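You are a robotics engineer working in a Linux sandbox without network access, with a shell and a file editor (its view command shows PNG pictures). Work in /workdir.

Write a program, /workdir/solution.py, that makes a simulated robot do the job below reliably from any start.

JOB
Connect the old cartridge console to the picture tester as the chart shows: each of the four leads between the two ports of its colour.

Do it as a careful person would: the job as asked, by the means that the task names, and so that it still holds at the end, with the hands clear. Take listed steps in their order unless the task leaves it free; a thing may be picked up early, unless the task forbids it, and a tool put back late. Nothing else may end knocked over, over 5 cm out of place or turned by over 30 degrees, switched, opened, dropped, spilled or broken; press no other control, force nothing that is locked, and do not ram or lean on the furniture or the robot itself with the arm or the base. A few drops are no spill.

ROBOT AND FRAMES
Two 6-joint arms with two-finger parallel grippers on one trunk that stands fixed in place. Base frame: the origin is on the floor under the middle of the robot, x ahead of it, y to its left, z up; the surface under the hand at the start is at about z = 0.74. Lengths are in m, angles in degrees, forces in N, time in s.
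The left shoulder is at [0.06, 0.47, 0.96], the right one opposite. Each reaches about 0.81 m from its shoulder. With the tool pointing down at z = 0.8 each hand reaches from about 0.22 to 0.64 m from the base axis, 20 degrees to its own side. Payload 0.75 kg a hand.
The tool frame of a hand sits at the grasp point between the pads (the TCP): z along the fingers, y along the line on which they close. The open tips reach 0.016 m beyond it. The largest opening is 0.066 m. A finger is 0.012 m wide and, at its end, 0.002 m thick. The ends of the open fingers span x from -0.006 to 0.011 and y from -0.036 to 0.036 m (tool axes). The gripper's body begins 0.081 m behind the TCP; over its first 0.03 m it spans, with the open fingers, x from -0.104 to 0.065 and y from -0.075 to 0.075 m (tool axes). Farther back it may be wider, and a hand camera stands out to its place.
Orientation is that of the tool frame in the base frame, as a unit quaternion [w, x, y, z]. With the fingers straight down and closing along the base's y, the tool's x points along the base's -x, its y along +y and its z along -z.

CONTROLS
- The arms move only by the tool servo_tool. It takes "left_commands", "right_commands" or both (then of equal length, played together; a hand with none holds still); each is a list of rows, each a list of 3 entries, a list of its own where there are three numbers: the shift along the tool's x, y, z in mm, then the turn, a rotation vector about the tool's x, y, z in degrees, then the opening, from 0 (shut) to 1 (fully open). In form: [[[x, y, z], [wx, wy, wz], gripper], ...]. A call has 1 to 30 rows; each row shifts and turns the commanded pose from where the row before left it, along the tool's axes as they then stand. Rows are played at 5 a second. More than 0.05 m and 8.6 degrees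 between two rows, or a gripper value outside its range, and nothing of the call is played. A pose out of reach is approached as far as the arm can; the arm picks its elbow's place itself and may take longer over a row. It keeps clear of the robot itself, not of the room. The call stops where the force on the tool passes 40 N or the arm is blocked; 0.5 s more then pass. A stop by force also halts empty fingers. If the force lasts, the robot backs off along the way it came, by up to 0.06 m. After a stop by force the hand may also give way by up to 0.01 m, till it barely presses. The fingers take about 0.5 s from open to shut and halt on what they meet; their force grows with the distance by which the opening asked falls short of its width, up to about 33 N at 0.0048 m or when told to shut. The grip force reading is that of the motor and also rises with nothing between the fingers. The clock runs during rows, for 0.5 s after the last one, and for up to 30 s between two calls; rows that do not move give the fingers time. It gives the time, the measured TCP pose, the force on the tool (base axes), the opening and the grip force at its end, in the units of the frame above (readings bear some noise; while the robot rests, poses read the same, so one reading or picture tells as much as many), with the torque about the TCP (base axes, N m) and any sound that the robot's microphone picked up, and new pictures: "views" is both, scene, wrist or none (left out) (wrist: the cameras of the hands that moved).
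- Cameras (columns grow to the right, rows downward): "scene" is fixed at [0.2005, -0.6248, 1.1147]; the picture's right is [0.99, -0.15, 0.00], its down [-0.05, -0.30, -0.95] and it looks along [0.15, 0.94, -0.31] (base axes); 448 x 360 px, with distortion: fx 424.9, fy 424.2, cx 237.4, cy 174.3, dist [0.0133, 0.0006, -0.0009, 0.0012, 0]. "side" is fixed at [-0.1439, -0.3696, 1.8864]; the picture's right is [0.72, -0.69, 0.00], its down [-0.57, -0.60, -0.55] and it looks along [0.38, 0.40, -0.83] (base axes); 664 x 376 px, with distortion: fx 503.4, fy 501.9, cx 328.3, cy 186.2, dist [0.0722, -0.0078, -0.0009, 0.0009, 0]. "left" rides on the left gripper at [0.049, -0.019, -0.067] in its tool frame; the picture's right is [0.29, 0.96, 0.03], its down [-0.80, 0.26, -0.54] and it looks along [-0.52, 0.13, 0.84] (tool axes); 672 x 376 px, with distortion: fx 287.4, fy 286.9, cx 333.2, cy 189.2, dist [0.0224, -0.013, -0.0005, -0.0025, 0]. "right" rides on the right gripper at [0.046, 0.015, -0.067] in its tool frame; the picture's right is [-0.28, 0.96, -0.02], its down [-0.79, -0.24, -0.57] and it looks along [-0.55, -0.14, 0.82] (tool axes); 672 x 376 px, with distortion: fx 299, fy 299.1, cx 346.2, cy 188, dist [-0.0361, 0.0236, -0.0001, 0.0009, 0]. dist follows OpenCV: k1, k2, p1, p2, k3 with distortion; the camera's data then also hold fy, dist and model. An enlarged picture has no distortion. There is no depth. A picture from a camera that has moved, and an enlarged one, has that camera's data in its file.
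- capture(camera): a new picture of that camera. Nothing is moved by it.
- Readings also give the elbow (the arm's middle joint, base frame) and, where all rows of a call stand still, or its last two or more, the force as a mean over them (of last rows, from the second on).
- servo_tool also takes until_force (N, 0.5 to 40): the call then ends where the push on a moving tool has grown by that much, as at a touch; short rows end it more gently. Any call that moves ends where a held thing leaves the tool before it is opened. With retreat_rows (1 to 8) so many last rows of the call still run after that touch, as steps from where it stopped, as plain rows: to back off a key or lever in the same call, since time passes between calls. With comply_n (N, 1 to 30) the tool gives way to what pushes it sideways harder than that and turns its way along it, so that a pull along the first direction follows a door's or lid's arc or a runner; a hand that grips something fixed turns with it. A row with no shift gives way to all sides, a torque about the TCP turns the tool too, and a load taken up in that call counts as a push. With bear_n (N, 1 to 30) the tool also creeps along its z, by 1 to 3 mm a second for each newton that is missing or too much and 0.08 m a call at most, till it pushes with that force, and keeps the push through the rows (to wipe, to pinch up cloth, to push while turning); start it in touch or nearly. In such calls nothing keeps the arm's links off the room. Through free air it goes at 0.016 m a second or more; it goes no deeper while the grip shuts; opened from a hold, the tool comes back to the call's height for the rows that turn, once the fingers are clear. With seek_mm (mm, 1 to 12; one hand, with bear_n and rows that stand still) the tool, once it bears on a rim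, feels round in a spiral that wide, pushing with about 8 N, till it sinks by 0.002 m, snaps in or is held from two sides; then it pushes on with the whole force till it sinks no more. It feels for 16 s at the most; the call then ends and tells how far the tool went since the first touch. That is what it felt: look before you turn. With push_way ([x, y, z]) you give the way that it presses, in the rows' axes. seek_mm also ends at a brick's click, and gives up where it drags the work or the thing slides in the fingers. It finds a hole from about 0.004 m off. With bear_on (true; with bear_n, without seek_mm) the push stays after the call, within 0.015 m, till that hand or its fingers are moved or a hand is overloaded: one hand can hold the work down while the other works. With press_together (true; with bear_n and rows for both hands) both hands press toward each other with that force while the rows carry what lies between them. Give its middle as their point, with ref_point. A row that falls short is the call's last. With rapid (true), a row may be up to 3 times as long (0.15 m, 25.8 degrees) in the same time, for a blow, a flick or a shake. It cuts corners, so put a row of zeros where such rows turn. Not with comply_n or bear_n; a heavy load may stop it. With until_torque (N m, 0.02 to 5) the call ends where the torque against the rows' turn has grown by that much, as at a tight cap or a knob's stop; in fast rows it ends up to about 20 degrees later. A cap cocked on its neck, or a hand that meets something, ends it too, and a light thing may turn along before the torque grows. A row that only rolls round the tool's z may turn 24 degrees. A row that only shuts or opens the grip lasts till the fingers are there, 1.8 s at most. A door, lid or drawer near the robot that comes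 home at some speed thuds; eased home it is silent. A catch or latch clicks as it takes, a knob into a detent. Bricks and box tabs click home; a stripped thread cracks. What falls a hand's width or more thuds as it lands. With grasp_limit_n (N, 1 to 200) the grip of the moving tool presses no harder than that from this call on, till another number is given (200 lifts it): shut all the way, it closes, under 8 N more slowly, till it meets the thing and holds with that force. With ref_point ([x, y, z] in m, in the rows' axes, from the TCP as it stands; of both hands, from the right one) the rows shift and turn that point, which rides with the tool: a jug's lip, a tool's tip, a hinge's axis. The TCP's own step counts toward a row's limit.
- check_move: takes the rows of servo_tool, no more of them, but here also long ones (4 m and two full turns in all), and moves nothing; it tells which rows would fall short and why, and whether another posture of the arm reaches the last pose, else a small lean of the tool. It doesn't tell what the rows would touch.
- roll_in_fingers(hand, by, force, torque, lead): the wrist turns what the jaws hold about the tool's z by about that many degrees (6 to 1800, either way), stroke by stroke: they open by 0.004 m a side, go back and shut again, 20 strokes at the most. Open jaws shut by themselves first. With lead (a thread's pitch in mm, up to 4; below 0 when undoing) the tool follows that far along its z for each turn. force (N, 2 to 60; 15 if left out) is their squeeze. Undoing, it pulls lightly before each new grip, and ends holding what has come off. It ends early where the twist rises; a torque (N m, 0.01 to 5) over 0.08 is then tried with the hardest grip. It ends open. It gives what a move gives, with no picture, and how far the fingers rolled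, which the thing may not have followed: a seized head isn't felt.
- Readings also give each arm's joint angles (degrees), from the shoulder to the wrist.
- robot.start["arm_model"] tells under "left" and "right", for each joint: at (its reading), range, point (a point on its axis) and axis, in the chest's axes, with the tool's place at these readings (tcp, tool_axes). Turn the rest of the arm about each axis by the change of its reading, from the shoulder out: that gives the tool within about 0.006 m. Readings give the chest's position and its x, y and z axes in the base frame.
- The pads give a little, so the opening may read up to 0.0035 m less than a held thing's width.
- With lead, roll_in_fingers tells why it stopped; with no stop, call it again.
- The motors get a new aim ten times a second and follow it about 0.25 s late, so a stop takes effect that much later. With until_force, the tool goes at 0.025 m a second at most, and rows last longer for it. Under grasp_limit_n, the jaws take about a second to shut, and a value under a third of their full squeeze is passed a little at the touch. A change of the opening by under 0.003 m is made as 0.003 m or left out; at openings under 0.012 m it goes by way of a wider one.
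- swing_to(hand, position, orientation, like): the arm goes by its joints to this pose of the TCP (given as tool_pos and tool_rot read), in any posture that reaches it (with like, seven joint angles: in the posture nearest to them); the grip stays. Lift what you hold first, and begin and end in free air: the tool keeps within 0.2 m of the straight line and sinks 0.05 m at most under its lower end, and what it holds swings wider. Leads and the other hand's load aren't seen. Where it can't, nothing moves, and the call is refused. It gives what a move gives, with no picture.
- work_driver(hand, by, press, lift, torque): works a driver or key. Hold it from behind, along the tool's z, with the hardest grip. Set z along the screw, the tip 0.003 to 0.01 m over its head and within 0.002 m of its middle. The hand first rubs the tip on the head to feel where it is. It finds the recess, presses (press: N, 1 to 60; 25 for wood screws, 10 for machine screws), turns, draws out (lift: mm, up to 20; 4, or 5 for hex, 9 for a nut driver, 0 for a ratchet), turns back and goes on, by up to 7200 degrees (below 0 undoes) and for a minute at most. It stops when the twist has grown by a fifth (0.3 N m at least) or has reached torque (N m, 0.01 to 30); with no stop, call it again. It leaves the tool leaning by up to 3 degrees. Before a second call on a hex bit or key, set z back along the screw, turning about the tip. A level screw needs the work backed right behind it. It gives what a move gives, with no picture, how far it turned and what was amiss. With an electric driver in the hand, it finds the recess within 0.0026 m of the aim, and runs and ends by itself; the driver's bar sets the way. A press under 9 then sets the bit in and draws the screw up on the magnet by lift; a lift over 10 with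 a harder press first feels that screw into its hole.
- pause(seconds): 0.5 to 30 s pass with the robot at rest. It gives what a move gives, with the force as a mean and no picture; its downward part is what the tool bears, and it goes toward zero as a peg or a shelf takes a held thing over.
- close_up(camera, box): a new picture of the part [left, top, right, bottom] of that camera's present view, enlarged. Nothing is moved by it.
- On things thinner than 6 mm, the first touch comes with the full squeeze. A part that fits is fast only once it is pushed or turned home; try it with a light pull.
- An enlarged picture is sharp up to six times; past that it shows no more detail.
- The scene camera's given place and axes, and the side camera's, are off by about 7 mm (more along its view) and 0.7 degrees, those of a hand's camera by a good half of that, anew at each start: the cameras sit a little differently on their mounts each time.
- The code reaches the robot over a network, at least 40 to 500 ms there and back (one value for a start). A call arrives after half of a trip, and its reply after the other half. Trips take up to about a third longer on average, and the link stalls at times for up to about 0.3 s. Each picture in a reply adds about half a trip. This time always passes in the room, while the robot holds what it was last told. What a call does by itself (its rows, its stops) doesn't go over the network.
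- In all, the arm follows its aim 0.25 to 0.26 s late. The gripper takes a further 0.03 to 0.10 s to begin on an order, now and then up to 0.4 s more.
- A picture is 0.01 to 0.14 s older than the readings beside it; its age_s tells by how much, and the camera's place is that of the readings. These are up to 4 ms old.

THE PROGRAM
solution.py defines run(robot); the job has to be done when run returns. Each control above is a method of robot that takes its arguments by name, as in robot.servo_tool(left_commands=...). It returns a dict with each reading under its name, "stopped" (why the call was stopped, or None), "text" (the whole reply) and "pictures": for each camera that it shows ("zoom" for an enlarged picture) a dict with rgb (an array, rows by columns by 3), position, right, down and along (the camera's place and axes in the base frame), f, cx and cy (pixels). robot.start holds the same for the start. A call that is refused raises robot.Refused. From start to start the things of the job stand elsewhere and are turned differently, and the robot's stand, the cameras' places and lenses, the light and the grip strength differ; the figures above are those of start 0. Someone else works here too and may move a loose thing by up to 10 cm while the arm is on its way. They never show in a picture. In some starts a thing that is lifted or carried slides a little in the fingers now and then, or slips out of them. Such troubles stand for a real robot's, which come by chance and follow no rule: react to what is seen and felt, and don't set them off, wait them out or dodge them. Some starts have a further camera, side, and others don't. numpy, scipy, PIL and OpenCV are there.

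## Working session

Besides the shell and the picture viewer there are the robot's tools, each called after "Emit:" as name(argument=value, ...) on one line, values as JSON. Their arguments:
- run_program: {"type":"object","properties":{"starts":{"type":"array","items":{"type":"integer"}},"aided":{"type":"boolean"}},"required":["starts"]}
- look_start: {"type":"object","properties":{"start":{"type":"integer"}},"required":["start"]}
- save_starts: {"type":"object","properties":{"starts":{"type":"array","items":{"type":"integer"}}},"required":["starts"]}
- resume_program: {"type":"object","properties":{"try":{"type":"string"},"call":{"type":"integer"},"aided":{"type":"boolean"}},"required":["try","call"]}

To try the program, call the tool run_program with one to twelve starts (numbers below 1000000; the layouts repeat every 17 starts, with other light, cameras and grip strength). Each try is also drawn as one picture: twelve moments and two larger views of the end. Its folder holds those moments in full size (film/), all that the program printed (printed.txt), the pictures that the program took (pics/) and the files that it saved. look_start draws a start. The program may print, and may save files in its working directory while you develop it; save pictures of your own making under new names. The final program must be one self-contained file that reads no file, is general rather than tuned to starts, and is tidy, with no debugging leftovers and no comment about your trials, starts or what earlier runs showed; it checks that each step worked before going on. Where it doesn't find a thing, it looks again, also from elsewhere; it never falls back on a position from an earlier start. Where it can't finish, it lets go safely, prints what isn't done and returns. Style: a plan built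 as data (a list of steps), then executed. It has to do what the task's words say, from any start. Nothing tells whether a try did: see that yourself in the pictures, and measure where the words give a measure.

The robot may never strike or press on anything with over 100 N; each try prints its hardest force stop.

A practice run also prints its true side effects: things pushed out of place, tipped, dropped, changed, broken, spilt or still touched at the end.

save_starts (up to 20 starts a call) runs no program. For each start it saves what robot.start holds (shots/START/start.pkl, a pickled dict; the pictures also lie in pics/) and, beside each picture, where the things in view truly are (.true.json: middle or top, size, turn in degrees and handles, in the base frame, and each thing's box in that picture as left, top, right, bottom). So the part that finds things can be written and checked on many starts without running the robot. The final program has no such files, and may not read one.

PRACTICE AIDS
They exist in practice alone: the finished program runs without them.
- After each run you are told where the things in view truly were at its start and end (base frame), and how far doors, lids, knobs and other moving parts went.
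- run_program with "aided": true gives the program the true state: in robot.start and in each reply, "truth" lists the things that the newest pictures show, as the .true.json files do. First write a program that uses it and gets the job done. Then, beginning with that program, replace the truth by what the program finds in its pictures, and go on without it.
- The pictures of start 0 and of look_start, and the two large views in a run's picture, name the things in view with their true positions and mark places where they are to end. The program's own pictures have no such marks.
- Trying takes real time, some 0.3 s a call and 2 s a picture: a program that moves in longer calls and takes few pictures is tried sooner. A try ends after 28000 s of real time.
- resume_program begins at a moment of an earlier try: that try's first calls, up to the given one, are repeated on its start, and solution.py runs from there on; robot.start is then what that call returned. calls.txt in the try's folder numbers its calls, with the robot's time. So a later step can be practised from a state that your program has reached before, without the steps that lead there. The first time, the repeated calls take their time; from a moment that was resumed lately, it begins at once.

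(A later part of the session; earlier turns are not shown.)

```bash
cd /workdir && sed -n 1,420p src/e_job.py
```

```text
# ---------------------------------------------------------------- the job

Teamwork = namedtuple("Teamwork", "margin roll hold")


def way_down(goal):
    """The poses by which a hand comes down on a lying plug and keeps it in view."""
    return [(goal @ Pose(Z * -back)).moved(Z * up) for back, up in ((0.04, 0.03), (0.02, 0.008), (0, -0.01))]


class Station:
    """One device, the hand that serves it, and what is known of its four plugs."""

    def __init__(self, robot, device):
        self.device = device
        self.hand = Hand(robot, HAND_FOR[device])
        self.other = None
        self.panel = None
        self.lying = {}          # colour: where the plug was last seen on the table
        self.seated = set()
        self.carried = None      # the colour of the plug last taken
        self.held = None         # the held plug in the tool frame
        self.bound_for = None    # where the panel is about to be slid
        self.home = Pose()       # where the panel stood before it was slid, in its own frame

    def port(self, colour):
        return self.panel @ Pose(Y * PORTS[self.device][colour] * MM)

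    def lying_height(self):
        return self.panel.p[2] - PORT_HEIGHT + RADIUS

    # ------------------------------------------------------------ looking

    def see_panel(self, guess, reach):
        picture = self.hand.look()
        if self.held:
            picture.hide((self.hand.pose @ self.held).at(plug_hull(0.04)))
        panel = find_panel(picture, self.device, self.seated, guess, reach)
        note('panel', self, picture, panel)  #DEV
        self.panel = panel or self.panel
        return panel

    def seek_panel(self):
        hand = self.hand
        middle = self.panel.p if self.panel else np.array([0.44, 0.16 * hand.outward, SURFACE + PORT_HEIGHT])
        for ahead, aside in ((0, 0), (0.03, 0.12), (0.03, -0.12), (0.1, 0), (-0.06, 0)):
            guess = Pose(middle + (ahead, aside * hand.outward, 0))
            hand.watch(guess.p, 0.28, 0, 60)
            if not hand.mount.any() and not self.held:
                hand.calibrate()
            if hand.mount.any() and self.see_panel(guess, 0.17):
                hand.watch(self.panel.p, 0.19, 0, 50)
                if self.see_panel(self.panel, 0.04):
                    return
        raise Setback(f"the {self.device} is not to be seen")

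    def look_at_table(self):
        """A picture in which the devices and the plugs in them are disregarded."""
        picture = self.hand.look()
        for station in (self, self.other):
            picture.hide(station.panel.level().at(list(product((0.012, 0.25), (-0.095, 0.095), (-0.03, 0.045)))))
            for colour in station.seated:
                picture.hide(station.port(colour).at(list(product((-0.04, 0), (-0.012, 0.012), (0,)))))
        return picture

    def survey(self, colours):
        """Look for plugs from above, from more places if need be. Gives the last picture."""
        hand, missing = self.hand, set(colours)
        places = [(*self.lying[colour].p[:2], 0.27) for colour in colours if colour in self.lying]
        places += [(self.panel.p[0] + ahead, self.panel.p[1] + aside * hand.outward, 0.32)
                   for ahead, aside in ((-0.1, 0.13), (-0.1, 0.25), (-0.1, 0), (-0.18, 0.1), (-0.02, 0.2))]
        for *place, distance in places:
            centre = np.r_[place, self.lying_height()]
            hand.watch(centre, distance, 90 * hand.outward, 25)
            picture = self.look_at_table()
            for colour in sorted(missing):
                plug = find_plug(picture, colour, centre, 0.16)
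                note('survey', self, picture, plug, colour)  #DEV
                if plug:
                    self.lying[colour] = plug.level()
                    missing.remove(colour)
            if not missing:
                return picture
        raise Setback(f"no {' or '.join(sorted(missing))} plug is to be seen")

    def see_lying(self, colour, reach):
        plug = self.lying[colour]
        picture = self.look_at_table()
        plug = find_plug(picture, colour, plug.p, reach)
        note('lying', self, picture, plug, colour)  #DEV
        if not plug:
            raise Setback("the plug is not where it was")
        self.lying[colour] = plug.level()
        return self.lying[colour]

    def see_held(self, colour, reach):
        """Measure how the plug sits in the fingers."""
        hand, outline = self.hand, plug_outline(colour, 11 * MM)
        guess = hand.pose @ self.held
        span = (-11 * MM - reach, 9 * MM + reach)
        picture = hand.look(guess.at(list(product(span, span, (0,)))))
        wide = reach > 3 * MM
        start = search(picture, outline, guess, reach, np.arange(0.88, 1.13, 0.04) if wide else (1,),
                       (-6, 0, 6) if wide else (0,))
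        fit = refine(picture, outline, start, guess, np.repeat([0.02, 0.15], 3))
        note('held', self, picture, fit, colour)  #DEV
        if fit.share > 0.6 and fit.count > 30:
            self.held = hand.pose.inverse() @ fit.pose
            return True
        return False

    def see_port(self, colour):
        """Measure the panel again from close by."""
        hand, outline = self.hand, panel_outline(self.device, self.seated)
        picture = hand.look(self.port(colour).at(list(product((-0.015, 0.01), (-0.075, 0.075), (0,)))))
        picture.hide((hand.pose @ self.held).at(plug_hull(0.04)))
        for reach, scales in ((6 * MM, (0.96, 1, 1.04)), (15 * MM, np.arange(0.88, 1.13, 0.04))):
            start = search(picture, outline, self.panel, reach, scales)
            fit = refine(picture, outline, start, self.panel, np.full(6, 0.01))
            note('port', self, picture, fit, colour)  #DEV
            if fit.share > 0.5 and fit.count > 30:
                self.panel = fit.pose
                return
        raise Setback("the port is not where it was")

    # ------------------------------------------------------------ taking a plug

    def room(self, points, panel=None):
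        """The distance of points from the device and the plugs in it."""
        plugs = [PLUG_BOX + Y * PORTS[self.device][colour] * MM for colour in self.seated]
        return distance((panel or self.panel).level().local(points), np.vstack([BOXES[self.device], *plugs]))

    def clearance(self, pose):
        points = pose.at(HAND_POINTS)
        return min(distance(points, ROBOT_PLATE) + 0.015,
                   *(station.room(points, panel) for station in (self, self.other)
                     for panel in (station.panel, station.bound_for) if panel))

    def working_grip(self, plug, margin=0.018):
        """A grip on a lying plug in which it can go straight to its port, if there is room for one."""
        for roll in (0, 8, -8, 14, -14):
            grip = grip_pose(TILT, roll)
            if self.clearance(plug @ grip) > margin and self.hand.reaches(*way_down(plug @ grip)):
                return grip
        return None

    def any_grip(self, plug):
        """The grip with the most room round it."""
        options = []
        for tilt, roll, flip in product((0, 15, -15, 30, -30), (0, 8, -8, 16, -16, 24, -24, 30, -30), (0, 180)):
            grip = grip_pose(tilt, roll, flip)
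            room = min(self.clearance(plug @ grip), 0.02) / MM
            options.append((room - 0.3 * abs(roll) - 0.1 * abs(tilt) - flip / 90, room, grip))
        for _, room, grip in sorted(options, key=lambda option: -option[0]):
            if room > -5 and self.hand.reaches(*way_down(plug @ grip)):
                return grip
        raise Setback("there is no room to grip the plug")

    def take(self, colour, grip):
        hand = self.hand
        hand.travel(*way_down(self.lying[colour] @ grip))
        goal = self.see_lying(colour, 0.04) @ grip
        hand.settle(way_down(goal)[1], within=4 * MM)
        goal = self.see_lying(colour, 0.015) @ grip
        hand.grip(PLUG_OPENING)
        hand.touch_down(goal)
        hand.press(FINGERTIP.p, -Z)
        note('down', self, goal, grip, colour)  #DEV
        hand.grip(0)
        note('shut', self)  #DEV
        if hand.width > PLUG_WIDTH[1]:
            # Another lead lies alongside: close above it.
            higher = hand.pose.moved(Z * 3.5 * MM)
            hand.grip(PLUG_OPENING)
            hand.settle(higher, within=MM)
            hand.grip(0)
            note('shut', self)  #DEV
        if not PLUG_WIDTH[0] < hand.width < PLUG_WIDTH[1]:
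            raise Setback("the fingers did not close on the plug alone")
        self.carried, self.held = colour, grip.inverse()
        hand.glide(hand.pose.moved(Z * 0.05 - self.lying[colour].R[:, 0] * 0.01))

    def set_aside(self, colour, picture):
        """Move a plug to a bare part of the table where there is room for a working grip."""
        grip = self.any_grip(self.lying[colour])
        self.take(colour, grip)
        plug = self.lying[colour]
        far = self.other.port(colour) if colour in self.other.seated else self.other.lying.get(colour, self.other.panel)
        slack = max(0.55, np.linalg.norm(plug.p - far.p) - 0.01)

        def cost(option):
            place, clutter = option
            way = plug.way_to(place)
            drag = max(0, np.linalg.norm(place.p - far.p) - slack)
            return 2 * clutter + np.linalg.norm(way[:3]) + 0.05 * abs(way[5]) + 5 * drag

        for place, clutter in sorted(bare_places(picture, colour, plug.p), key=cost):
            if (self.clearance(place @ grip) > 0.02 and self.working_grip(place, 0.03)
                    and self.hand.reaches(*way_down(place @ grip))):
                break
        else:
            raise Setback("there is no bare place for the plug")
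        note('lay', self, picture, place, colour, clutter)  #DEV
        self.lying[colour] = place
        self.put_down(place)

    def put_down(self, place):
        goal = place @ self.held.inverse()
        self.hand.travel(*way_down(goal)[1:])
        self.hand.touch_down(goal)
        self.let_go()

    def let_go(self, opening=PLUG_OPENING):
        hand = self.hand
        hand.glide(hand.pose)
        hand.grip(max(hand.opening, opening))
        self.held = None
        hand.glide(hand.pose @ Pose(Z * -0.02))
        hand.glide(raised(hand.aim))
        hand.grip(1.0)

    def withdraw(self):
        if self.hand.opening < 1:
            self.let_go()
        self.hand.park()

    def fetch(self, colour):
        """Get the plug into a working grip, moving it to a better place first if need be."""
        for _ in range(3):
            picture = self.survey([colour])
            grip = self.working_grip(self.lying[colour])
            if grip:
                return self.take(colour, grip)
            self.set_aside(colour, picture)
        raise Setback("the plug does not stay where it can be gripped")

    # ------------------------------------------------------------ steadying the device

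    def plugging_pose(self, colour, roll):
        """The tool's pose in the frame of the panel when its plug is home."""
        return Pose(Y * PORTS[self.device][colour] * MM, turn(X, roll)) @ grip_pose(TILT)

    def way_in(self, panel, colour, roll):
        """The poses by which the hand brings a plug to its port."""
        return [(panel @ self.plugging_pose(colour, roll)).moved(panel.R @ turn(X, roll) @ offset * MM)
                for offset in (ABOVE_PORT, (-20, 0, 0), (10, 0, 0))]

    def comfort(self, panel, colour, roll):
        """How well a roll about the plug suits the arm, as a margin in metres."""
        way = self.way_in(panel, colour, roll)
        return min(self.hand.chain.leeway(way) * 2 * MM, distance(way[1].at(HAND_POINTS), ROBOT_PLATE) + 0.02)

    @cache
    def holds(self, colour, roll):
        """Poses, in the frame of the panel, in which the other hand can press on the top beside this one."""
        inward, busy, holds = -self.hand.outward, self.plugging_pose(colour, roll), []
        for (depth, aside), tilt, heading, spin in product(HOLDING_SPOTS, (25, 35, 45, 55, 62), range(30, 121, 10),
                                                           (75, 90, 120, -60, -90, -105)):
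            spot = [depth * MM, aside * MM * inward, BOXES[self.device][0, 1, 2]]
            pose = Pose(spot, facing(-inward * heading, tilt) @ turn(Z, -inward * spin)) @ FINGERTIP.inverse()
            gap = min(distance(a.local(b.at(HAND_POINTS)), HAND_BOXES) for a, b in ((busy, pose), (pose, busy)))
            lever = abs(spot[1] - PORTS[self.device][colour] * MM)
            holds.append((min(gap - 0.009, 0.032 - 0.1 * lever), pose))
        return sorted(holds, key=lambda hold: -hold[0])

    def teamwork(self, panel, colour):
        """The posture of this hand and the hold of the other that leave the widest margin all round."""
        chain = self.other.hand.chain
        alone = [Teamwork(self.comfort(panel, colour, roll), roll, None)
                 for roll in np.multiply((0, 15, -15, 25, 35), -self.hand.outward)]
        best = max(alone, key=lambda option: min(option.margin, 0.03))._replace(margin=0)
        for comfort, roll, _ in alone:
            for gap, hold in self.holds(colour, roll):
                if min(gap, comfort) <= best.margin:
                    break
                pose = panel @ hold
                if chain.within_reach(pose):
                    points = pose.at(HAND_POINTS[HAND_POINTS[:, 2] < -0.05])
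                    margin = min(gap, comfort, self.room(points, panel), self.other.room(points))
                    if margin > best.margin:
                        margin = min(margin, chain.leeway([raised(pose), pose], [1], PRESSING_RESERVE) * 4 * MM)
                    if margin > best.margin:
                        best = Teamwork(margin, roll, hold)
        return best

    def steady(self, hold):
        """Have the other hand press the device on the table and pull a little against the push to come."""
        helper, goal = self.other.hand, self.panel.level() @ hold
        helper.grip(0)
        helper.travel(goal.moved(Z * 0.05), goal)
        helper.touch_down(goal, 0.035)
        note('touch', self, mm(helper.pose.p - goal.p), ff(helper.force), ff(np.degrees(helper.q), 0))  #DEV
        for _ in range(4):
            helper.press(FINGERTIP.p, self.panel.R @ HOLDING_FORCE)
        note('bear', self, mm(helper.pose.p - goal.p), ff(helper.force), ff(np.degrees(helper.q), 0), ff(np.degrees(helper.aimed_joints()), 0))  #DEV

    # ------------------------------------------------------------ sliding the console

    def workplace(self):
        """The nearest place for the device at which both hands can work on it, or None if it may stay."""
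        panel, other, inward = self.panel.level(), self.other.panel.level(), -self.hand.outward
        innermost, *_, outermost = sorted(CHANNEL, key=lambda colour: -PORTS[self.device][colour] * inward)

        def margin(place):
            first = self.teamwork(place, innermost).margin
            return first and min(first, self.teamwork(place, outermost).margin)

        middle = Pose(RIM.mean(0))
        places = [(panel @ middle).moved(MM * np.array([-nearer, aside * inward, 0]),
                                         Z * nearer * MM * hitch / SWIVEL * inward) @ middle.inverse()
                  for nearer, aside, hitch in product(range(15, 76, 15), range(-30, 91, 15), (0, HITCH / 2, HITCH))]
        best, widest = None, margin(panel) + 0.005
        for place in sorted(places, key=lambda place: np.linalg.norm(place.at(RIM) - panel.at(RIM))):
            if widest > 0.0155:
                break
            if (min(self.other.room(place.at(RIM)), self.room(other.at(RIM), place)) > 0.02
                    and (wider := margin(place)) > widest):
                best, widest = place, wider
        return best

    def slide(self, place):
        """Take the console by its cartridge, off its middle if it is to turn, and slide it to a place."""
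        hand, panel, middle = self.hand, self.panel.level(), Pose(RIM.mean(0))
        home, place = panel @ self.home, place.moved(Z * (panel.p[2] - place.p[2]))
        ahead, *_, angle = (panel @ middle).way_to(place @ middle)
        hitch = np.clip(-SWIVEL * angle * ahead / (ahead ** 2 + 0.005 ** 2), -HITCH, HITCH)
        grip = max((Pose(CARTRIDGE + Y * hitch, facing(heading, 0)) for heading in (90, -90)),
                   key=lambda grip: hand.chain.leeway([panel @ grip, place @ grip], [1]))
        self.other.hand.park()
        hand.travel((panel @ grip).moved(Z * 0.04))
        hand.settle((panel @ grip).moved(Z * 0.03), within=4 * MM)
        hand.settle(panel @ grip, within=3 * MM)
        hand.grip(0)
        note('shut', self)  #DEV
        if not CARTRIDGE_WIDTH[0] < hand.width < CARTRIDGE_WIDTH[1]:
            raise Setback("the fingers did not close on the cartridge")
        motion = place @ panel.inverse()
        goal = motion @ hand.pose
        try:
            hand.glide(motion @ hand.aim, 6 * MM)
            self.panel = place
            hand.settle(goal, within=4 * MM, tries=3)
            note('slid', self, mm(hand.pose.way_to(goal)), ff(hand.force), hand.width)  #DEV
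        finally:
            self.let_go(1.0)
            self.seek_panel()
            self.home = self.panel.level().inverse() @ home
        note('slid', self, mm(self.panel.way_to(place)), tdev(SPY[0], self.device))  #DEV

    def draw_near(self):
        """Slide the console to where both hands reach it, after taking plugs out of its way."""
        place = self.bound_for = self.workplace()
        note('workplace', self, place and [mm(self.panel.level().way_to(place))])  #DEV
        if place:
            for colour, plug in list(self.lying.items()):
                if colour not in self.seated and self.room(plug.at(plug_hull(0.04)), place) < 0.025:
                    self.set_aside(colour, self.survey([colour]))
            self.bound_for = None
            self.slide(place)

    def put_back(self):
        if np.linalg.norm(self.home.at(RIM) - RIM, axis=1).mean() > 0.025:
            self.slide(self.panel.level() @ self.home)

    # ------------------------------------------------------------ plugging it in

    def tip(self, colour):
        return self.held @ Pose(X * BARREL[colour])

    def offset(self, colour):
        """The plug's tip as seen from the mouth of its port."""
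        return self.port(colour).local((self.hand.pose @ self.tip(colour)).p)

    def line_up(self, colour, offset, roll):
        """The pose of the plug's tip at an offset in mm from its port."""
        return self.port(colour) @ Pose(np.multiply(offset, MM), turn(X, roll))

    def present(self, colour, roll):
        """Bring the plug above its port, and see that both are as expected."""
        self.hand.travel(*self.way_in(self.panel, colour, roll))
        if not self.see_panel(self.panel, 0.03):
            raise Setback("the port is not to be seen")
        if not self.see_held(colour, 9 * MM):
            raise Setback("the plug does not sit right in the fingers")
        note('roll', self, roll)  #DEV

    def steer(self, colour, spot, roll):
        """Move the tip forward till it presses lightly, and over the panel toward a spot, in mm from the port."""
        hand, tip = self.hand, self.tip(colour)
        for _ in range(8):
            depth, *across = self.offset(colour) / MM
            push, near = -hand.force @ self.panel.R[:, 0], np.linalg.norm(across - spot) < 0.8
            if depth > 2.5 or near and push > 6 and depth > -1.5:
                break
            ahead = max(np.clip(((8 if near else 4) - push) / 3, -1, 1.5), -1.5 - depth)
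            hand.nudge(tip.p, (hand.pose @ tip).way_to(self.line_up(colour, (depth + ahead, *spot), roll)))
            note('steer', self, colour)  #DEV

    def enter(self, colour, spot, roll):
        """Get the tip into the port, or onto the spot where its mouth is taken to be."""
        self.hand.settle(self.line_up(colour, (-4, *spot), roll), self.tip(colour), MM * np.array([3, 1.2, 1.2]))
        self.see_port(colour)
        for _ in range(4):
            self.steer(colour, spot, roll)
            self.see_held(colour, 3 * MM)
            self.see_port(colour)
            depth, *across = self.offset(colour) / MM
            if depth > 0.9 or depth > -0.3 and np.linalg.norm(across - spot) < 1:
                return True
        return False

    def push_home(self, colour):
        """Push harder and harder, yielding sideways, till the plug snaps in. Tells whether it did."""
        hand, tip, axis = self.hand, self.tip(colour), self.panel.R[:, 0]
        for force in np.arange(9, 34, 1.5):
            depth = self.offset(colour)[0]
            if "snap" in hand.sounds or depth > BARREL[colour] + 5 * MM or force > 22 and depth < 1.8 * MM:
                break
            hand.press(tip.p, axis * force)
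            note('push %.0f' % force, self, colour)  #DEV
```

```bash
cd /workdir && sed -n 421,1000p src/e_job.py
```

```text
        return "snap" in hand.sounds

    def back_out(self, colour):
        if np.linalg.norm(self.offset(colour)) < 0.02:
            self.hand.glide(self.hand.pose.moved(self.panel.R[:, 0] * (-0.016 - self.offset(colour)[0])), 4 * MM)

    def plug_in(self, colour, roll):
        self.hand.sounds = ""
        for spot in np.array(MOUTH_SPOTS):
            self.hand.settle(self.line_up(colour, (-12, 0, 3), roll), self.tip(colour), 3 * MM)
            self.see_held(colour, 3 * MM)
            self.see_port(colour)
            if self.enter(colour, spot, roll) and self.push_home(colour):
                return
            self.back_out(colour)
        raise Setback("the plug does not snap in")

    def connect(self, colour):
        if colour not in self.seated:
            self.other.hand.park()
            self.fetch(colour)
            margin, roll, hold = self.teamwork(self.panel.level(), colour)
            note('hold', self, round(margin * 1000), roll, 1, hold and [mm(hold.at(FINGERTIP.p), 0), ff(hold.R[:, 2], 2), ff(hold.R[:, 0], 2)])  #DEV
            self.present(colour, roll)
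            if hold:
                self.steady(hold)
            self.plug_in(colour, roll)
            note('seated', self, colour, tdev(SPY[0], self.device))  #DEV
            self.seated.add(colour)
            self.let_go()
        self.other.withdraw()

    # ------------------------------------------------------------ the other steps of the plan

    def explore(self):
        self.other.hand.park()
        self.seek_panel()

    def count_plugs(self):
        self.other.hand.park()
        self.survey(set(CHANNEL) - self.seated)

    def inspect(self):
        """Look at the panel, and count as seated only the plugs that are seen in their ports."""
        self.explore()
        picture = self.hand.look(self.panel.at(list(product((-0.05, 0.01), (-0.09, 0.09), (0,)))))
        for colour in sorted(self.seated):
            port, outline = self.port(colour), plug_outline(colour, 40 * MM)
            fit = refine(picture, outline, search(picture, outline, port, 4 * MM), port, np.repeat([0.003, 0.02], 3))
            note('inspect', self, picture, fit, colour)  #DEV
            if fit.count < 15:
                self.seated.remove(colour)

    def recover(self):
        """Put a held plug back where it lay, get both hands clear and see where the device is."""
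        steps = [(self.other.withdraw,), (self.withdraw,)]
        if self.held and self.hand.width > PLUG_WIDTH[0]:
            steps[:1] = [(self.back_out, self.carried), *steps[:1], (self.put_down, self.lying[self.carried])]
        if self.panel:
            steps.append((self.seek_panel,))
        for action, *arguments in steps:
            with suppress(Setback, self.hand.robot.Refused):
                action(*arguments)
```

```bash
cd /workdir && cat src/dv.py src/spy.py dev/wrap.py dev/f10.py; cat rep.py show.py sheet.py ed.py; cat runs/032_*/out.txt | cut -c1-220 | head -120
```

```text
import json,glob,pickle,sys
import numpy as np
np.set_printoptions(precision=4, suppress=True, linewidth=200)
def truth(s):
    T={}
    for f in glob.glob(f'/workdir/shots/{s}/pics/*.true.json'):
        d=json.load(open(f));d=d if isinstance(d,list) else d.get('things',d)
        for t in d: T[t['name'],tuple(t['centre'])]=t
    return list(T.values())
def true_face(T,dev):
    d=[t for t in T if dev in t['name']][0];R=turn(Z,d['yaw']+90);c=np.array(d['centre']);c[2]=d['foot_top_z'][0]+0.035
    return Pose(c-R[:,0]*d['size'][1]/2,R)
def true_plug(T,col,dev):
    t=sorted([t for t in T if t['name']==col+' plug'],key=lambda t:t['centre'][1])[0 if dev=='tester' else -1]
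    R=turn(Z,(t['yaw']+90)%180-(180 if dev=='tester' else 0));return Pose(t['centre']+R[:,0]*.016,R)
DBG={}
def bgr(pic): return cv2.cvtColor(pic.rgb.astype(np.uint8),cv2.COLOR_RGB2BGR)
def mark(im,d=None):
    d=d or DBG
    for (x,y),g,v in zip(d['xy'],d['good'],d['visible']):
        if v: cv2.circle(im,(int(x*16),int(y*16)),14,(0,255,0) if g else (255,0,255),-1,cv2.LINE_AA,4)
    return im
def sheet(ims,cols,w,out='a.png'):
    ims=[cv2.resize(i,(w,w*ims[0].shape[0]//ims[0].shape[1]),interpolation=cv2.INTER_AREA) for i in ims]
    while len(ims)%cols: ims.append(ims[0]*0)
    cv2.imwrite('/workdir/v/'+out,np.vstack([np.hstack(ims[i:i+cols]) for i in range(0,len(ims),cols)]))
def label(im,t): cv2.putText(im,t,(4,18),0,.6,(0,255,0),2);return im
def toolpose(r,h):
    w,*v=r[h+'_tool_rot'];return Pose(r[h+'_tool_pos'],Rotation.from_quat([*v,w]).as_matrix())
def looks(pat,rx):
    import re
    for d in sorted(glob.glob('/workdir/runs/'+pat)):
        D=pickle.load(open(d+'/log.pkl','rb'));last=D['start'];s=int(d.split('start')[1])
        T=[];[T.append(t) for l in [dict(res=last)]+D['log'] for t in l['res'].get('truth') or [] if t not in T]
        for l in D['log']:
            if 'left_tool_pos' in l['res']: last=l['res']
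            if l['name']=='close_up' and re.search(rx,l['tag']+' #%d'%l['n']):
                h=l['args']['camera'];yield dict(s=s,h=h,tag=l['tag'],n=l['n'],shot=l['res']['pictures']['zoom'],tool=toolpose(last,h),w=last[h+'_gripper_width'],T=T,l=l)
def cases(pat,f,ns=None):
    dec=lambda x:Pose(x[1],x[2]) if isinstance(x,tuple) and len(x)==3 and isinstance(x[0],str) else x
    for d in sorted(glob.glob('/workdir/runs/'+pat)):
        D=pickle.load(open(d+'/log.pkl','rb'))
        for c in D['cases']:
            if c['f']==f and (ns is None or c['n'] in ns):
                l=D['log'][c['n']-1];pic=Picture(l['res']['pictures']['zoom'],np.zeros(3));pic.camera.p=c['cam'];pic.clear=cv2.imdecode(c['clear'],0).astype(np.float32)
                yield d.split('start')[1],c['n'],pic,[dec(x) for x in c['args']],dec(c['res'])
import builtins,traceback,time,os
_O=open('out.txt','w');LOG=[];TAG=[''];SPY=[None];os.makedirs('m',exist_ok=True)
def say(*a): builtins.print(*a,file=_O,flush=True)
class Spy:
    def __init__(s,r): s.r=r;s.start=r.start;s.Refused=r.Refused;s.truth=r.start.get('truth');s.n=0;s.t=0;SPY[0]=s
    def __getattr__(s,name):
        def call(**k):
            res=getattr(s.r,name)(**k);s.n+=1;s.t=res.get('t',s.t);s.truth=res.get('truth',s.truth)
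            if res.get('heard') or res.get('stopped'): say(f'   #{s.n} EVENT',name,res.get('heard'),res.get('stopped'))
            if 'short by' in res.get('text',''): say(f'   #{s.n} EVENT',re.search(r'\(row \d+: (.{12}).*?(short by \S+)',res['text']).groups())
            LOG.append(dict(name=name,args=k,res=res,tag=TAG[0],n=s.n));return res
        return call
    def dump(s): pickle.dump(dict(start=s.start,log=LOG,marks=MARKS,cases=CASES),open('log.pkl','wb'))
MARKS=[]
def mm(v,d=1): return '['+' '.join(f'{x*1000:.{d}f}' for x in v)+']'
def ff(v,d=1): return '['+' '.join(f'{x:.{d}f}' for x in v)+']'
def note(kind,st,*a):
    n=SPY[0].n;h=st.hand;o=[]
    def keep(ds): MARKS.append((n,TAG[0]+' '+kind,[{k:d[k] for k in('xy','good','visible')} for d in ds]))
    def tipinfo(col,panel=None,held=None):
        port=(panel or st.panel)@Pose(Y*PORTS[st.device][col]*MM);t=port.inverse()@h.pose@(held or st.held)@Pose(X*BARREL[col])
        return f'tip{mm(t.p)} ang{ff(np.degrees(t.R[1:,0]))} F{ff(h.force@port.R,0)}'
    if kind=='panel':
        o=[a[1] and mm(a[1].p,0)+ff(np.degrees(rotation_vector(a[1].R))),[(int(f.count),round(float(f.share),2)) for f in DBG['fits']]];keep([])
    elif kind in('survey','lying'):
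        fs=sorted(DBG['fits'],key=lambda f:-f[0]);keep([f[4] for f in fs[:1]])
        o=[a[2],a[1] and mm(a[1].p,0)+' %.0f'%np.degrees(angle_about(Z,X,a[1].R[:,0])),[(int(f[2]),round(float(f[3]),2)) for f in fs[:2]]]
    elif kind=='held':
        keep([DBG]);p=h.pose.inverse()@a[1].pose
        o=[mm(p.p),'tilt %.1f yaw %.1f'%(np.degrees(np.arcsin(p.R[2,0])),np.degrees(p.R[1,0])),a[1].count,round(a[1].share,2),tipinfo(a[2],held=p),'f%.0f'%a[0].f]
    elif kind=='port':
        keep([DBG]);o=['d'+mm(st.panel.local(a[1].pose.p)),a[1].count,round(a[1].share,2),tipinfo(a[2],panel=a[1].pose)]
    elif kind=='down':
        pl=st.lying[a[2]];o=['err'+mm((h.pose.p-a[0].p)@pl.R),'F'+ff(h.force,0),'toolz'+ff(np.degrees(np.arcsin(a[1].R[:2,2])),0),'flip' if a[1].R[0,0]<0 else '','room%.0f'%(st.clearance(a[0])*1000)]
    elif kind=='inspect': keep([DBG]);o=[a[2],mm(st.port(a[2]).local(a[1].pose.p)),a[1].count,round(a[1].share,2)]
    elif kind=='shut': o=[h.width]
    elif kind=='lay':
        P=a[1].at(np.array([[x,y,0] for x in np.linspace(-.04,.008,12) for y in(-.006,.006)]));keep([dict(xy=a[0].project(P),good=np.ones(24),visible=np.ones(24))])
        o=[mm(a[1].p,0),'%.0f'%np.degrees(angle_about(Z,X,a[1].R[:,0])),round(float(a[3]),3)]
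    elif a and isinstance(a[0],str) and a[0] in CHANNEL: o=[tipinfo(a[0]),*a[1:]]
    else: o=a
    say(f'  #{n} {kind}',*o)
CASES=[]
def _rec(f):
    def g(pic,*a):
        r=f(pic,*a);enc=lambda x:('P',x.p,x.R) if isinstance(x,Pose) else set(x) if isinstance(x,set) else x
        CASES.append(dict(f=f.__name__,n=SPY[0].n,cam=pic.camera.p,clear=cv2.imencode('.png',pic.clear.astype(np.uint8))[1],args=[enc(x) for x in a],res=enc(r),tag=TAG[0]));return r
    return g
find_plug=_rec(find_plug);find_panel=_rec(find_panel)
def restore(robot,run,n):
    """Stations as they were after call n of an earlier run."""
    D=pickle.load(open(f'/workdir/runs/{run}/log.pkl','rb'));robot.start=D['start'];L=D['log'][:n]
    S=[Station(robot,d) for d in HAND_FOR];S[0].other,S[1].other=S[1],S[0]
    for s in S:
        h=s.hand
        for l in L:
            a,r=l['args'],l['res']
            if 'left_tool_pos' in r: h.read(r)
            if a.get('hand')==h.side:
                w,*v=a['orientation'];h.aim=Pose(a['position'],Rotation.from_quat([*v,w]).as_matrix())
            for sh,sp,g in a.get(h.side+'_commands',[]) if l['name']=='servo_tool' else []:
                b=h.aimed_joints();h.aim=h.aim@Pose(np.array(sh)*MM,rotation(np.radians(sp)));h.opening=g;h.lag=np.clip(h.lag+h.aimed_joints()-b,-h.PLAY,h.PLAY)
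            if r.get('stopped') and (a.get('hand')==h.side or h.side+'_commands' in a): h.aim=h.pose
            if a.get('camera')==h.side and not h.mount.any():
                h.shoot=lambda:Picture(r['pictures']['zoom'],h.mount);h.calibrate();del h.shoot
        h.sounds=""
        for c in D['cases']:
            if c['n']<=n and c['res'] and L[c['n']-1]['args']['camera']==h.side:
                if c['f']=='find_panel': s.panel=Pose(*c['res'][1:]) if c['args'][0]==s.device else s.panel
                else: s.lying[c['args'][0]]=Pose(*c['res'][1:]).level()
        s.seated={l['tag'].split()[1] for l in L if 'snap' in str(l['res'].get('heard')) and l['tag'].startswith(s.device)}
    return S
def tdev(robot,dev):
    t=[t for t in robot.truth or [] if dev in t['name']];return t and (t[0]['centre'],t[0]['yaw'],t[0]['tilt'])
_run=run
def run(robot):
    robot=Spy(robot);t=time.process_time()
    try: _run(robot)
    except Exception: say('CRASH',traceback.format_exc())
    finally: say('END cpu %.0f'%(time.process_time()-t));robot.dump()
def wiggle(h,tip,R,F,amp,rows=6,cycles=3):
    q=h.aimed_joints();J=h.chain.jacobian(h.q,tip);base=0.6*(R[:,0]*F+h.force)@J[:3]/h.STIFFNESS
    A=h.aim.moved(*np.split(h.chain.pose(q).way_to(h.chain.pose(q+base)),2))@Pose(tip);P=[];n=rows*cycles
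    for i in range(1,n+1):
        a=2*np.pi*i/rows;e=min(1,i/2,(n-i)/4)
        P.append(A.moved(0,R@(np.radians(amp)*(np.cos(a),np.cos(a),np.sin(a)))*e)@Pose(-tip))
    h.play(P)
def dev3(robot):
    t=tdev(robot,'console');return np.r_[np.array(t[0][:2])*1000,t[1]] if t else np.zeros(3)
def run(robot):
  robot=Spy(robot)
  try:
    S=[Station(robot,d) for d in HAND_FOR];S[0].other,S[1].other=S[1],S[0]
    S[0].explore();s=S[1];s.explore();h=s.hand;c='red'
    s.fetch(c);roll=max((0,15,-15,25,-25),key=lambda r:min(.03,s.comfort(s.panel.level(),c,r)));s.present(c,roll)
    for F,amp in ((5,(0,3,3)),(5,(0,0,4)),(5,(0,5,5)),(5,(12,0,0)),(5,(0,4,0)),(3.5,(8,4,4))):
        h.sounds='';h.settle(s.line_up(c,(-10,0,1),roll),s.tip(c),3*MM);s.see_held(c,9*MM);s.see_port(c)
        if not s.enter(c,np.array([0,-.5]),roll): say('VAR noenter')
        R=s.panel.R;o=[];h0=s.held;d0=dev3(robot)
        for i in range(10):
            if 'snap' in h.sounds or s.offset(c)[0]>.02: break
            wiggle(h,s.held.at(X*.004),R,F+.3*i,amp)
            o.append('%.0f/%.1f'%(-h.force@R[:,0],s.offset(c)[0]*1000))
        s.see_held(c,4*MM);s.see_port(c);say('VAR',F,amp,*o,'snap' in h.sounds,'depth',mm(s.offset(c)),'slip',mm(h0.way_to(s.held)[[0,2,4]]),'dev',dev3(robot)-d0)
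        o=[]
        for i in range(16):
            if s.offset(c)[0]<.0005: s.see_port(c)
            if s.offset(c)[0]<.0005: break
            wiggle(h,s.held.at(X*.004),R,-4-.3*i,(0,4,4),6,2);o.append('%.0f/%.1f'%(h.force@R[:,0],s.offset(c)[0]*1000))
        say('VAR   out',len(o),*o[-3:],'dev',dev3(robot)-d0)
  except Exception: say('VAR',traceback.format_exc()[-100:].replace('\n',' '))
  finally: robot.dump()
import sys,glob,re
for g in sys.argv[1:]:
  for d in sorted(glob.glob(f'/workdir/runs/{g}*'),key=lambda d:int(d.split('start')[1])):
    print('#####',d.split('/')[-1]);txt=open(d+'/out.txt').read()
    for b in txt.split('== ')[1:]:
        L=b.split('\n');o=[]
        for i,l in enumerate(L):
            if ' lay ' in l: o.append('aside')
            if ' workplace [' in l: o.append('slide'+re.sub(r'\.\d| -?0\.0|[\[\]\']','',l.split('workplace')[1]))
            if ' shut ' in l and not 0.0088<float(l.split()[-1])<0.0106: o.append('w'+l.split()[-1])
            if ' roll ' in l:
                t=float(re.search(r'tilt (\S+)',L[i-1]).group(1))
                if abs(t-36)>4: o.append('T%.0f'%t)
            if ' hold ' in l and l.endswith('None'): o.append('nohold')
            if ' panel None' in l: o.append('nopanel')
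            if 'SETBACK' in l or 'CRASH' in l: o.append(l.strip()[:110].replace('SETBACK','!!'))
            if 'EVENT' in l and 'snap None' not in l: o.append(l.strip()[:90].replace('EVENT ','').replace('servo_tool ',''))
        n=b.count(' steer ')
        if n>10: o.append('st%d'%n)
        p=[l for l in L if ' push ' in l];k=b.count(' push 9 ')
        if p: m=re.search(r'push (\S+) tip\[(\S+).*F\[(\S+)',p[-1]);o.append('p%s/%s'%m.group(3,2)+('x%d'%k if k>1 else ''))
        if 'inspect' in L[0]: o+=[''.join(re.search(r'inspect (\w)\w+ \[.*\] (\d+)',l).groups()) for l in L[1:] if ' inspect ' in l]
        if o: print('',L[0][0]+L[0].split()[1][:3],*o,end=' |')
    print(' snaps',txt.count(' seated '),re.findall(r't=\d+',txt)[-1],txt[txt.rfind('END'):].strip(),txt[txt.find('CRASH'):][:900] if 'CRASH' in txt else '')
exec(open('lib.py').read())
D=pickle.load(open(f'runs/{sys.argv[1]}/log.pkl','rb'));L=D['log']
for n in sys.argv[2:]:
    l=L[int(n)-1];r=l['res'];a=l['args'];h=a.get('hand') or a.get('camera') or ('left' if 'left_commands' in a else 'right')
    if l['name']=='close_up': continue
    print(n,l['name'][:5],h[0],np.round(np.array(r[h+'_tool_pos'])*1000),'q',np.round(r[h+'_joint angles'])[Chain.JOINTS],'F',np.round(r[h+'_contact_force']),'w',r[h+'_gripper_width'],[x[:230] for x in r['text'].split('\n') if not x.startswith(('left_','right_','chest','t:','truth','heard'))][:2])
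import sys,pickle,glob,re,cv2,numpy as np
# usage: sheet.py out cols width tagregex runglob...
out,cols,w,rx=sys.argv[1],int(sys.argv[2]),int(sys.argv[3]),sys.argv[4]
ims=[]
for g in sys.argv[5:]:
  for d in sorted(glob.glob('runs/'+g)):
    D=pickle.load(open(d+'/log.pkl','rb'))
    for l in D['log']:
        ms=[m for m in D.get('marks',[]) if m[0]==l['n']];tag=(ms[0][1] if ms else l['tag'])+' #%d'%l['n']
        if l['name']=='close_up' and re.search(rx,tag):
            im=cv2.cvtColor(l['res']['pictures']['zoom']['rgb'],cv2.COLOR_RGB2BGR)
            for m in ms:
              for k in m[2]:
                for (x,y),gd,v in zip(k['xy'],k['good'],k['visible']):
                    if v: cv2.circle(im,(int(x*16),int(y*16)),14,(0,255,0) if gd else (255,0,255),-1,cv2.LINE_AA,4)
            im=cv2.resize(im,(w,w*378//672),interpolation=cv2.INTER_AREA)
            cv2.putText(im,d.split('start')[1]+' '+tag,(3,12),0,.4,(0,255,0),1);ims.append(im)
print(len(ims));ims=ims[:24]
while len(ims)%cols: ims.append(ims[0]*0)
cv2.imwrite('v/'+out,np.vstack([np.hstack(ims[i:i+cols]) for i in range(0,len(ims),cols)]))
def sub(f,a,b):
    f='/workdir/src/'+f+'.py';s=open(f).read();assert s.count(a)==1,(f,s.count(a),a);open(f,'w').write(s.replace(a,b))
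def cut(f,a,b,new):
    f='/workdir/src/'+f+'.py';s=open(f).read();i=s.index(a);j=s.index(b,i+1) if b else len(s);open(f,'w').write(s[:i]+new+s[j:])
  #6 panel [432 -6 775][1.4 -0.3 7.7] [(258, 0.98), (258, 0.98), (258, 0.98), (258, 0.98)]
  #9 panel [421 -18 775][0.3 -1.0 6.3] [(217, 0.99), (217, 0.99), (217, 0.99), (218, 0.99)]
  #17 panel [427 307 781][1.2 -1.9 7.0] [(264, 1.0), (264, 1.0), (264, 1.0), (264, 1.0)]
  #19 panel [424 306 776][1.3 -0.3 6.5] [(227, 0.96), (227, 0.96), (227, 0.96), (227, 0.96)]
  #23 survey red [263 465 738] 88 [(65, 0.99), (36, 0.75)]
  #26 lying red [269 458 735] 87 [(63, 0.93), (32, 0.75)]
  #29 lying red [268 456 740] 87 [(63, 0.89), (35, 0.72)]
     sink [-0.3 0.2 11.6] [1 -1 1]
     sink [-1.4 1.2 9.0] [-0 -0 2]
     sink [-0.8 -1.6 6.6] [-2 1 2]
     sink [0.4 -1.7 5.6] [-6 -4 22]
  #36 down err[-2.0 -0.4 5.8] F[-4 -1 7] toolz[35 -0]  room21
  #37 shut 0.0097
  #42 panel [422 311 778][2.1 -0.8 6.6] [(250, 0.97), (244, 0.94), (248, 0.96), (80, 0.3)]
  #43 held [11.9 0.9 23.9] tilt 33.7 yaw -0.1 49 1.0 tip[-21.4 -2.1 65.9] ang[0.4 0.4] F[0 -0 1] f806
  #43 roll 0
  #49 held [11.6 0.6 23.7] tilt 33.6 yaw -0.0 48 1.0 tip[-10.3 -0.5 2.0] ang[0.2 -1.2] F[1 -2 -2] f824
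  #50 port d[-1.2 -3.0 0.8] 136 0.76 tip[-9.0 2.5 1.4] ang[0.2 -1.7] F[1 -2 -2]
  #53 port d[0.1 0.1 0.3] 131 0.77 tip[-3.3 -0.3 -1.1] ang[-0.0 -1.5] F[-2 2 1]
  #54 steer tip[-1.9 -0.6 -0.5] ang[0.1 -1.2] F[-2 2 2]
  #55 steer tip[-0.3 0.4 -0.0] ang[0.3 -1.0] F[-1 1 1]
  #56 steer tip[0.9 -1.0 -0.5] ang[0.5 -0.6] F[-4 2 0]
  #57 steer tip[1.1 -0.9 -0.5] ang[-0.2 -0.3] F[0 -3 -1]
  #58 steer tip[1.2 -0.8 -0.5] ang[-0.4 -0.2] F[-1 -1 -1]
  #59 steer tip[1.2 -0.5 -0.7] ang[-0.2 -0.2] F[-1 -1 -1]
  #60 steer tip[1.3 -0.5 -0.7] ang[0.4 -0.3] F[-4 1 -3]
  #61 steer tip[1.5 -0.6 -0.8] ang[-0.2 -0.2] F[-5 2 0]
  #62 held [11.8 0.3 23.4] tilt 33.7 yaw 0.1 48 1.0 tip[1.6 -0.3 -0.4] ang[-0.3 -0.3] F[-5 2 0] f1193
  #63 port d[-0.0 -0.3 -0.2] 127 0.83 tip[1.4 0.0 -0.2] ang[-0.5 -0.4] F[-5 2 0]
   #66 EVENT servo_tool snap None
  #67 held [13.0 0.4 24.4] tilt 32.9 yaw 0.0 46 0.82 tip[10.1 -1.3 -0.8] ang[-1.4 1.0] F[-0 -4 -7] f1097
  #68 port d[-0.3 -1.3 0.9] 82 0.66 tip[9.5 -0.1 -2.0] ang[-2.2 1.1] F[-0 -3 -7]
VAR 5 (0, 3, 3) 2/4.9 1/7.1 0/8.6 True depth [9.5 -0.1 -2.0] slip [1.2 1.0 13.2] dev [1. 0. 1.]
  #81 port d[-2.3 2.5 -4.8] 49 0.4 tip[3.3 0.2 2.0] ang[-0.4 0.3] F[5 3 1]
  #81 port d[-2.0 3.0 -0.5] 95 0.83 tip[4.7 -0.3 -2.0] ang[1.0 0.0] F[5 4 1]
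   #83 EVENT servo_tool pop None
  #84 port d[0.3 -0.7 0.2] 127 0.78 tip[-8.2 -2.0 -12.5] ang[0.4 -0.8] F[0 0 -1]
VAR   out 14 5/0.0 4/3.9 0/-8.1 dev [-2.  0. -2.]
  #86 held [12.6 0.3 22.9] tilt 30.6 yaw -0.2 50 1.0 tip[-9.5 -1.2 3.9] ang[0.4 2.3] F[3 -3 -3] f812
  #87 port d[0.4 0.4 -0.2] 135 0.78 tip[-10.0 -1.6 4.1] ang[0.4 2.3] F[3 -3 -3]
  #91 port d[-0.5 0.3 -0.2] 126 0.74 tip[-3.7 -1.0 -1.0] ang[-0.2 0.7] F[0 -1 -2]
  #92 steer tip[-1.2 0.6 -0.4] ang[-0.2 0.7] F[-0 -0 -2]
  #93 steer tip[0.3 -0.6 0.0] ang[0.1 0.8] F[-3 3 1]
  #94 steer tip[0.6 -0.8 -0.4] ang[0.1 0.8] F[-3 3 2]
  #95 steer tip[0.4 -0.7 -0.5] ang[0.0 0.5] F[-5 3 1]
  #96 steer tip[0.4 -0.8 -0.8] ang[-0.0 0.3] F[-4 2 -0]
  #97 steer tip[0.5 -0.6 -0.7] ang[-0.1 0.4] F[-3 -1 -4]
  #98 steer tip[0.5 -0.6 -0.6] ang[-0.2 0.4] F[-4 2 -2]
  #99 steer tip[1.0 -0.3 -0.9] ang[-0.4 0.1] F[-6 3 -2]
  #100 held [12.8 0.1 22.4] tilt 30.4 yaw -0.2 50 1.0 tip[0.9 -0.1 -0.4] ang[-0.4 0.3] F[-6 3 -2] f1180
  #101 port d[-0.3 0.5 -0.3] 125 0.83 tip[1.0 -0.6 0.1] ang[-0.5 0.3] F[-6 3 -2]
   #103 EVENT servo_tool snap None
  #104 held [13.0 0.7 22.7] tilt 29.6 yaw 0.1 49 0.96 tip[5.6 0.3 -1.2] ang[-0.8 1.5] F[-5 0 4] f1086
  #105 port d[-1.0 0.7 0.1] 101 0.85 tip[7.1 -0.4 -1.1] ang[-0.4 1.5] F[-5 0 4]
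VAR 5 (0, 0, 4) -0/3.5 5/5.3 True depth [7.1 -0.4 -1.1] slip [0.1 0.3 14.5] dev [-1.  1.  0.]
  #114 port d[-2.1 1.4 -4.7] 54 0.42 tip[3.4 -0.2 3.8] ang[0.9 1.2] F[4 -0 1]
  #114 port d[-1.8 2.4 -1.2] 80 0.63 tip[4.2 -1.1 0.5] ang[1.8 1.1] F[4 -0 1]
   #117 EVENT servo_tool pop None
  #118 port d[-0.3 -1.2 1.9] 117 0.76 tip[-8.4 -3.2 -10.5] ang[1.6 -0.1] F[-1 1 -2]
VAR   out 11 5/3.2 2/2.1 -0/-9.4 dev [-3.  1. -2.]
  #121 held [12.9 0.6 22.6] tilt 29.2 yaw -0.1 50 1.0 tip[-10.9 0.2 0.9] ang[0.4 0.4] F[2 -3 -2] f800
  #122 port d[0.5 0.3 -0.6] 129 0.75 tip[-11.4 -0.1 1.5] ang[0.4 0.4] F[2 -3 -2]
  #125 port d[-0.4 0.6 -0.1] 133 0.8 tip[-2.9 -1.3 -0.3] ang[-0.1 0.3] F[-1 2 -0]
  #126 steer tip[-2.2 -0.4 0.3] ang[0.2 0.3] F[-2 2 0]
  #127 steer tip[-1.4 0.7 -0.4] ang[0.1 0.1] F[-2 1 1]
  #128 steer tip[-0.2 -0.3 -0.4] ang[-0.0 0.2] F[-3 2 1]
  #129 steer tip[0.0 -0.4 -0.5] ang[-0.0 0.2] F[-2 2 2]
  #130 steer tip[1.0 -0.6 -0.6] ang[-0.0 0.3] F[-4 3 1]
  #131 steer tip[1.3 -0.8 -1.0] ang[-0.3 0.2] F[-7 2 2]
  #132 steer tip[1.2 0.0 -1.6] ang[-0.2 -0.1] F[1 -2 -2]
  #133 steer tip[1.3 0.3 -1.4] ang[0.2 -0.1] F[-3 -0 -5]
  #134 held [13.3 0.4 22.3] tilt 29.4 yaw 0.1 52 1.0 tip[1.4 0.4 -1.0] ang[0.0 -0.3] F[-3 -0 -5] f1168
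  #135 port d[-0.2 0.2 -0.2] 126 0.83 tip[1.6 0.2 -0.7] ang[0.0 -0.2] F[-3 -0 -5]
  #146 held [13.3 0.4 21.8] tilt 27.4 yaw 0.2 51 1.0 tip[17.9 3.9 1.3] ang[-0.5 2.8] F[-2 -1 -3] f1076
  #147 port d[6.8 6.0 -9.5] 26 0.22 tip[11.0 -2.2 10.8] ang[-0.5 2.7] F[-2 -1 -3]
  #147 port d[7.7 12.8 -0.8] 28 0.25 tip[10.2 -8.9 2.0] ang[-0.5 2.6] F[-2 -1 -3]
VAR      raise Setback("the port is not where it was") <run_path>.Setback: the port is not where it was 
  #8 panel [457 -94 766][3.4 1.0 10.7] [(264, 1.0), (264, 1.0), (264, 1.0), (264, 1.0)]
  #10 panel [458 -91 768][3.5 1.2 10.9] [(204, 1.0), (204, 1.0), (204, 1.0), (204, 1.0)]
  #18 panel [459 197 757][-0.7 1.1 4.3] [(264, 1.0), (264, 1.0), (264, 1.0), (264, 1.0)]
  #20 panel [463 190 765][-1.3 1.3 4.3] [(262, 0.99), (262, 0.99), (262, 0.99), (262, 0.99)]
  #23 survey red [254 299 729] 94 [(64, 0.96), (32, 0.75)]
  #26 lying red [262 313 729] 97 [(64, 0.98), (36, 0.77)]
  #28 lying red [265 312 734] 97 [(63, 0.98), (39, 0.74)]
     sink [-0.5 1.7 12.7] [0 -1 1]
     sink [0.4 -1.1 10.3] [-1 0 1]
     sink [0.6 0.1 7.9] [0 -1 1]
     sink [0.1 0.5 5.7] [-2 3 4]
     sink [0.2 0.5 5.5] [-2 3 13]
  #36 down err[0.5 -0.1 5.6] F[-2 1 5] toolz[35 7]  room42
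  #37 shut 0.0103
  #43 panel [459 181 765][-0.8 2.4 3.7] [(149, 0.98), (150, 0.99), (149, 0.98), (47, 0.18)]
  #44 held [10.8 0.3 23.4] tilt 37.0 yaw -0.6 44 1.0 tip[-20.5 10.6 63.2] ang[1.3 -1.3] F[-0 -1 1] f699
  #44 roll 0
  #47 held [11.7 -0.3 23.1] tilt 37.2 yaw -0.3 48 1.0 tip[-9.5 -0.7 1.5] ang[-0.5 -1.0] F[-1 3 1] f734
  #48 port d[1.1 2.5 0.6] 99 0.76 tip[-10.8 -3.2 0.2] ang[-0.6 -1.1] F[-1 3 1]
  #51 port d[0.2 -0.3 -0.0] 143 0.83 tip[-3.1 -0.1 -0.7] ang[-0.0 -0.5] F[-1 2 2]
  #52 steer tip[-1.8 -0.8 0.5] ang[-0.2 -0.0] F[-1 3 1]
  #53 steer tip[-1.6 -0.4 -0.1] ang[-0.2 -0.0] F[-1 2 1]
  #54 steer tip[-0.8 -1.5 -1.1] ang[-0.1 0.1] F[-2 3 2]
  #55 steer tip[-1.0 3.0 -3.4] ang[0.2 -0.1] F[1 -4 -1]
  #56 steer tip[-0.2 1.2 -2.3] ang[-0.1 -0.0] F[-1 1 -2]
  #57 steer tip[0.6 -0.5 -1.1] ang[-0.1 -0.2] F[-0 0 -2]
  #58 steer tip[0.8 -0.7 -1.2] ang[-0.1 -0.2] F[-1 1 -1]
  #59 steer tip[1.2 -0.6 0.3] ang[0.1 0.1] F[-3 3 -3]
  #60 held [11.2 0.0 22.9] tilt 37.0 yaw -0.4 46 1.0 tip[0.7 -0.9 0.2] ang[0.2 0.2] F[-3 3 -3] f1061
  #61 port d[-0.1 0.2 0.1] 137 0.87 tip[0.8 -1.1 -0.0] ang[0.2 0.1] F[-3 3 -3]
  #62 steer tip[0.9 -1.1 -0.5] ang[-0.2 0.1] F[0 -3 -1]
  #63 steer tip[1.0 -1.3 -1.2] ang[-0.1 -0.0] F[-0 -3 -1]
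  #64 steer tip[1.0 -1.2 -1.1] ang[-0.1 -0.0] F[-1 -2 -2]
  #65 steer tip[1.1 -1.2 -1.1] ang[-0.3 -0.1] F[-1 -3 -2]
  #66 steer tip[1.1 -1.1 -1.1] ang[-0.2 -0.0] F[-1 -2 -4]
  #67 steer tip[1.4 -0.0 -0.9] ang[-0.1 -0.0] F[1 -5 -4]
  #68 steer tip[1.5 0.1 -0.9] ang[-0.1 -0.0] F[-4 1 -2]
  #69 steer tip[1.8 -0.1 -0.7] ang[0.1 -0.2] F[-4 2 -4]
  #70 held [11.6 -0.2 22.4] tilt 37.3 yaw -0.4 46 1.0 tip[1.7 0.1 -0.1] ang[0.2 -0.4] F[-4 2 -4] f1061
  #71 port d[-0.0 -0.1 0.2] 143 0.9 tip[1.8 0.2 -0.2] ang[0.2 -0.4] F[-4 2 -4]
   #75 EVENT servo_tool snap None
  #76 held [11.7 0.1 21.0] tilt 31.3 yaw -0.1 42 0.98 tip[7.2 0.1 -0.4] ang[-1.5 5.5] F[-2 -3 -3] f983
  #77 port d[0.1 0.2 -0.2] 119 0.93 tip[7.3 -0.1 -0.2] ang[-1.4 5.5] F[-2 -3 -3]
```

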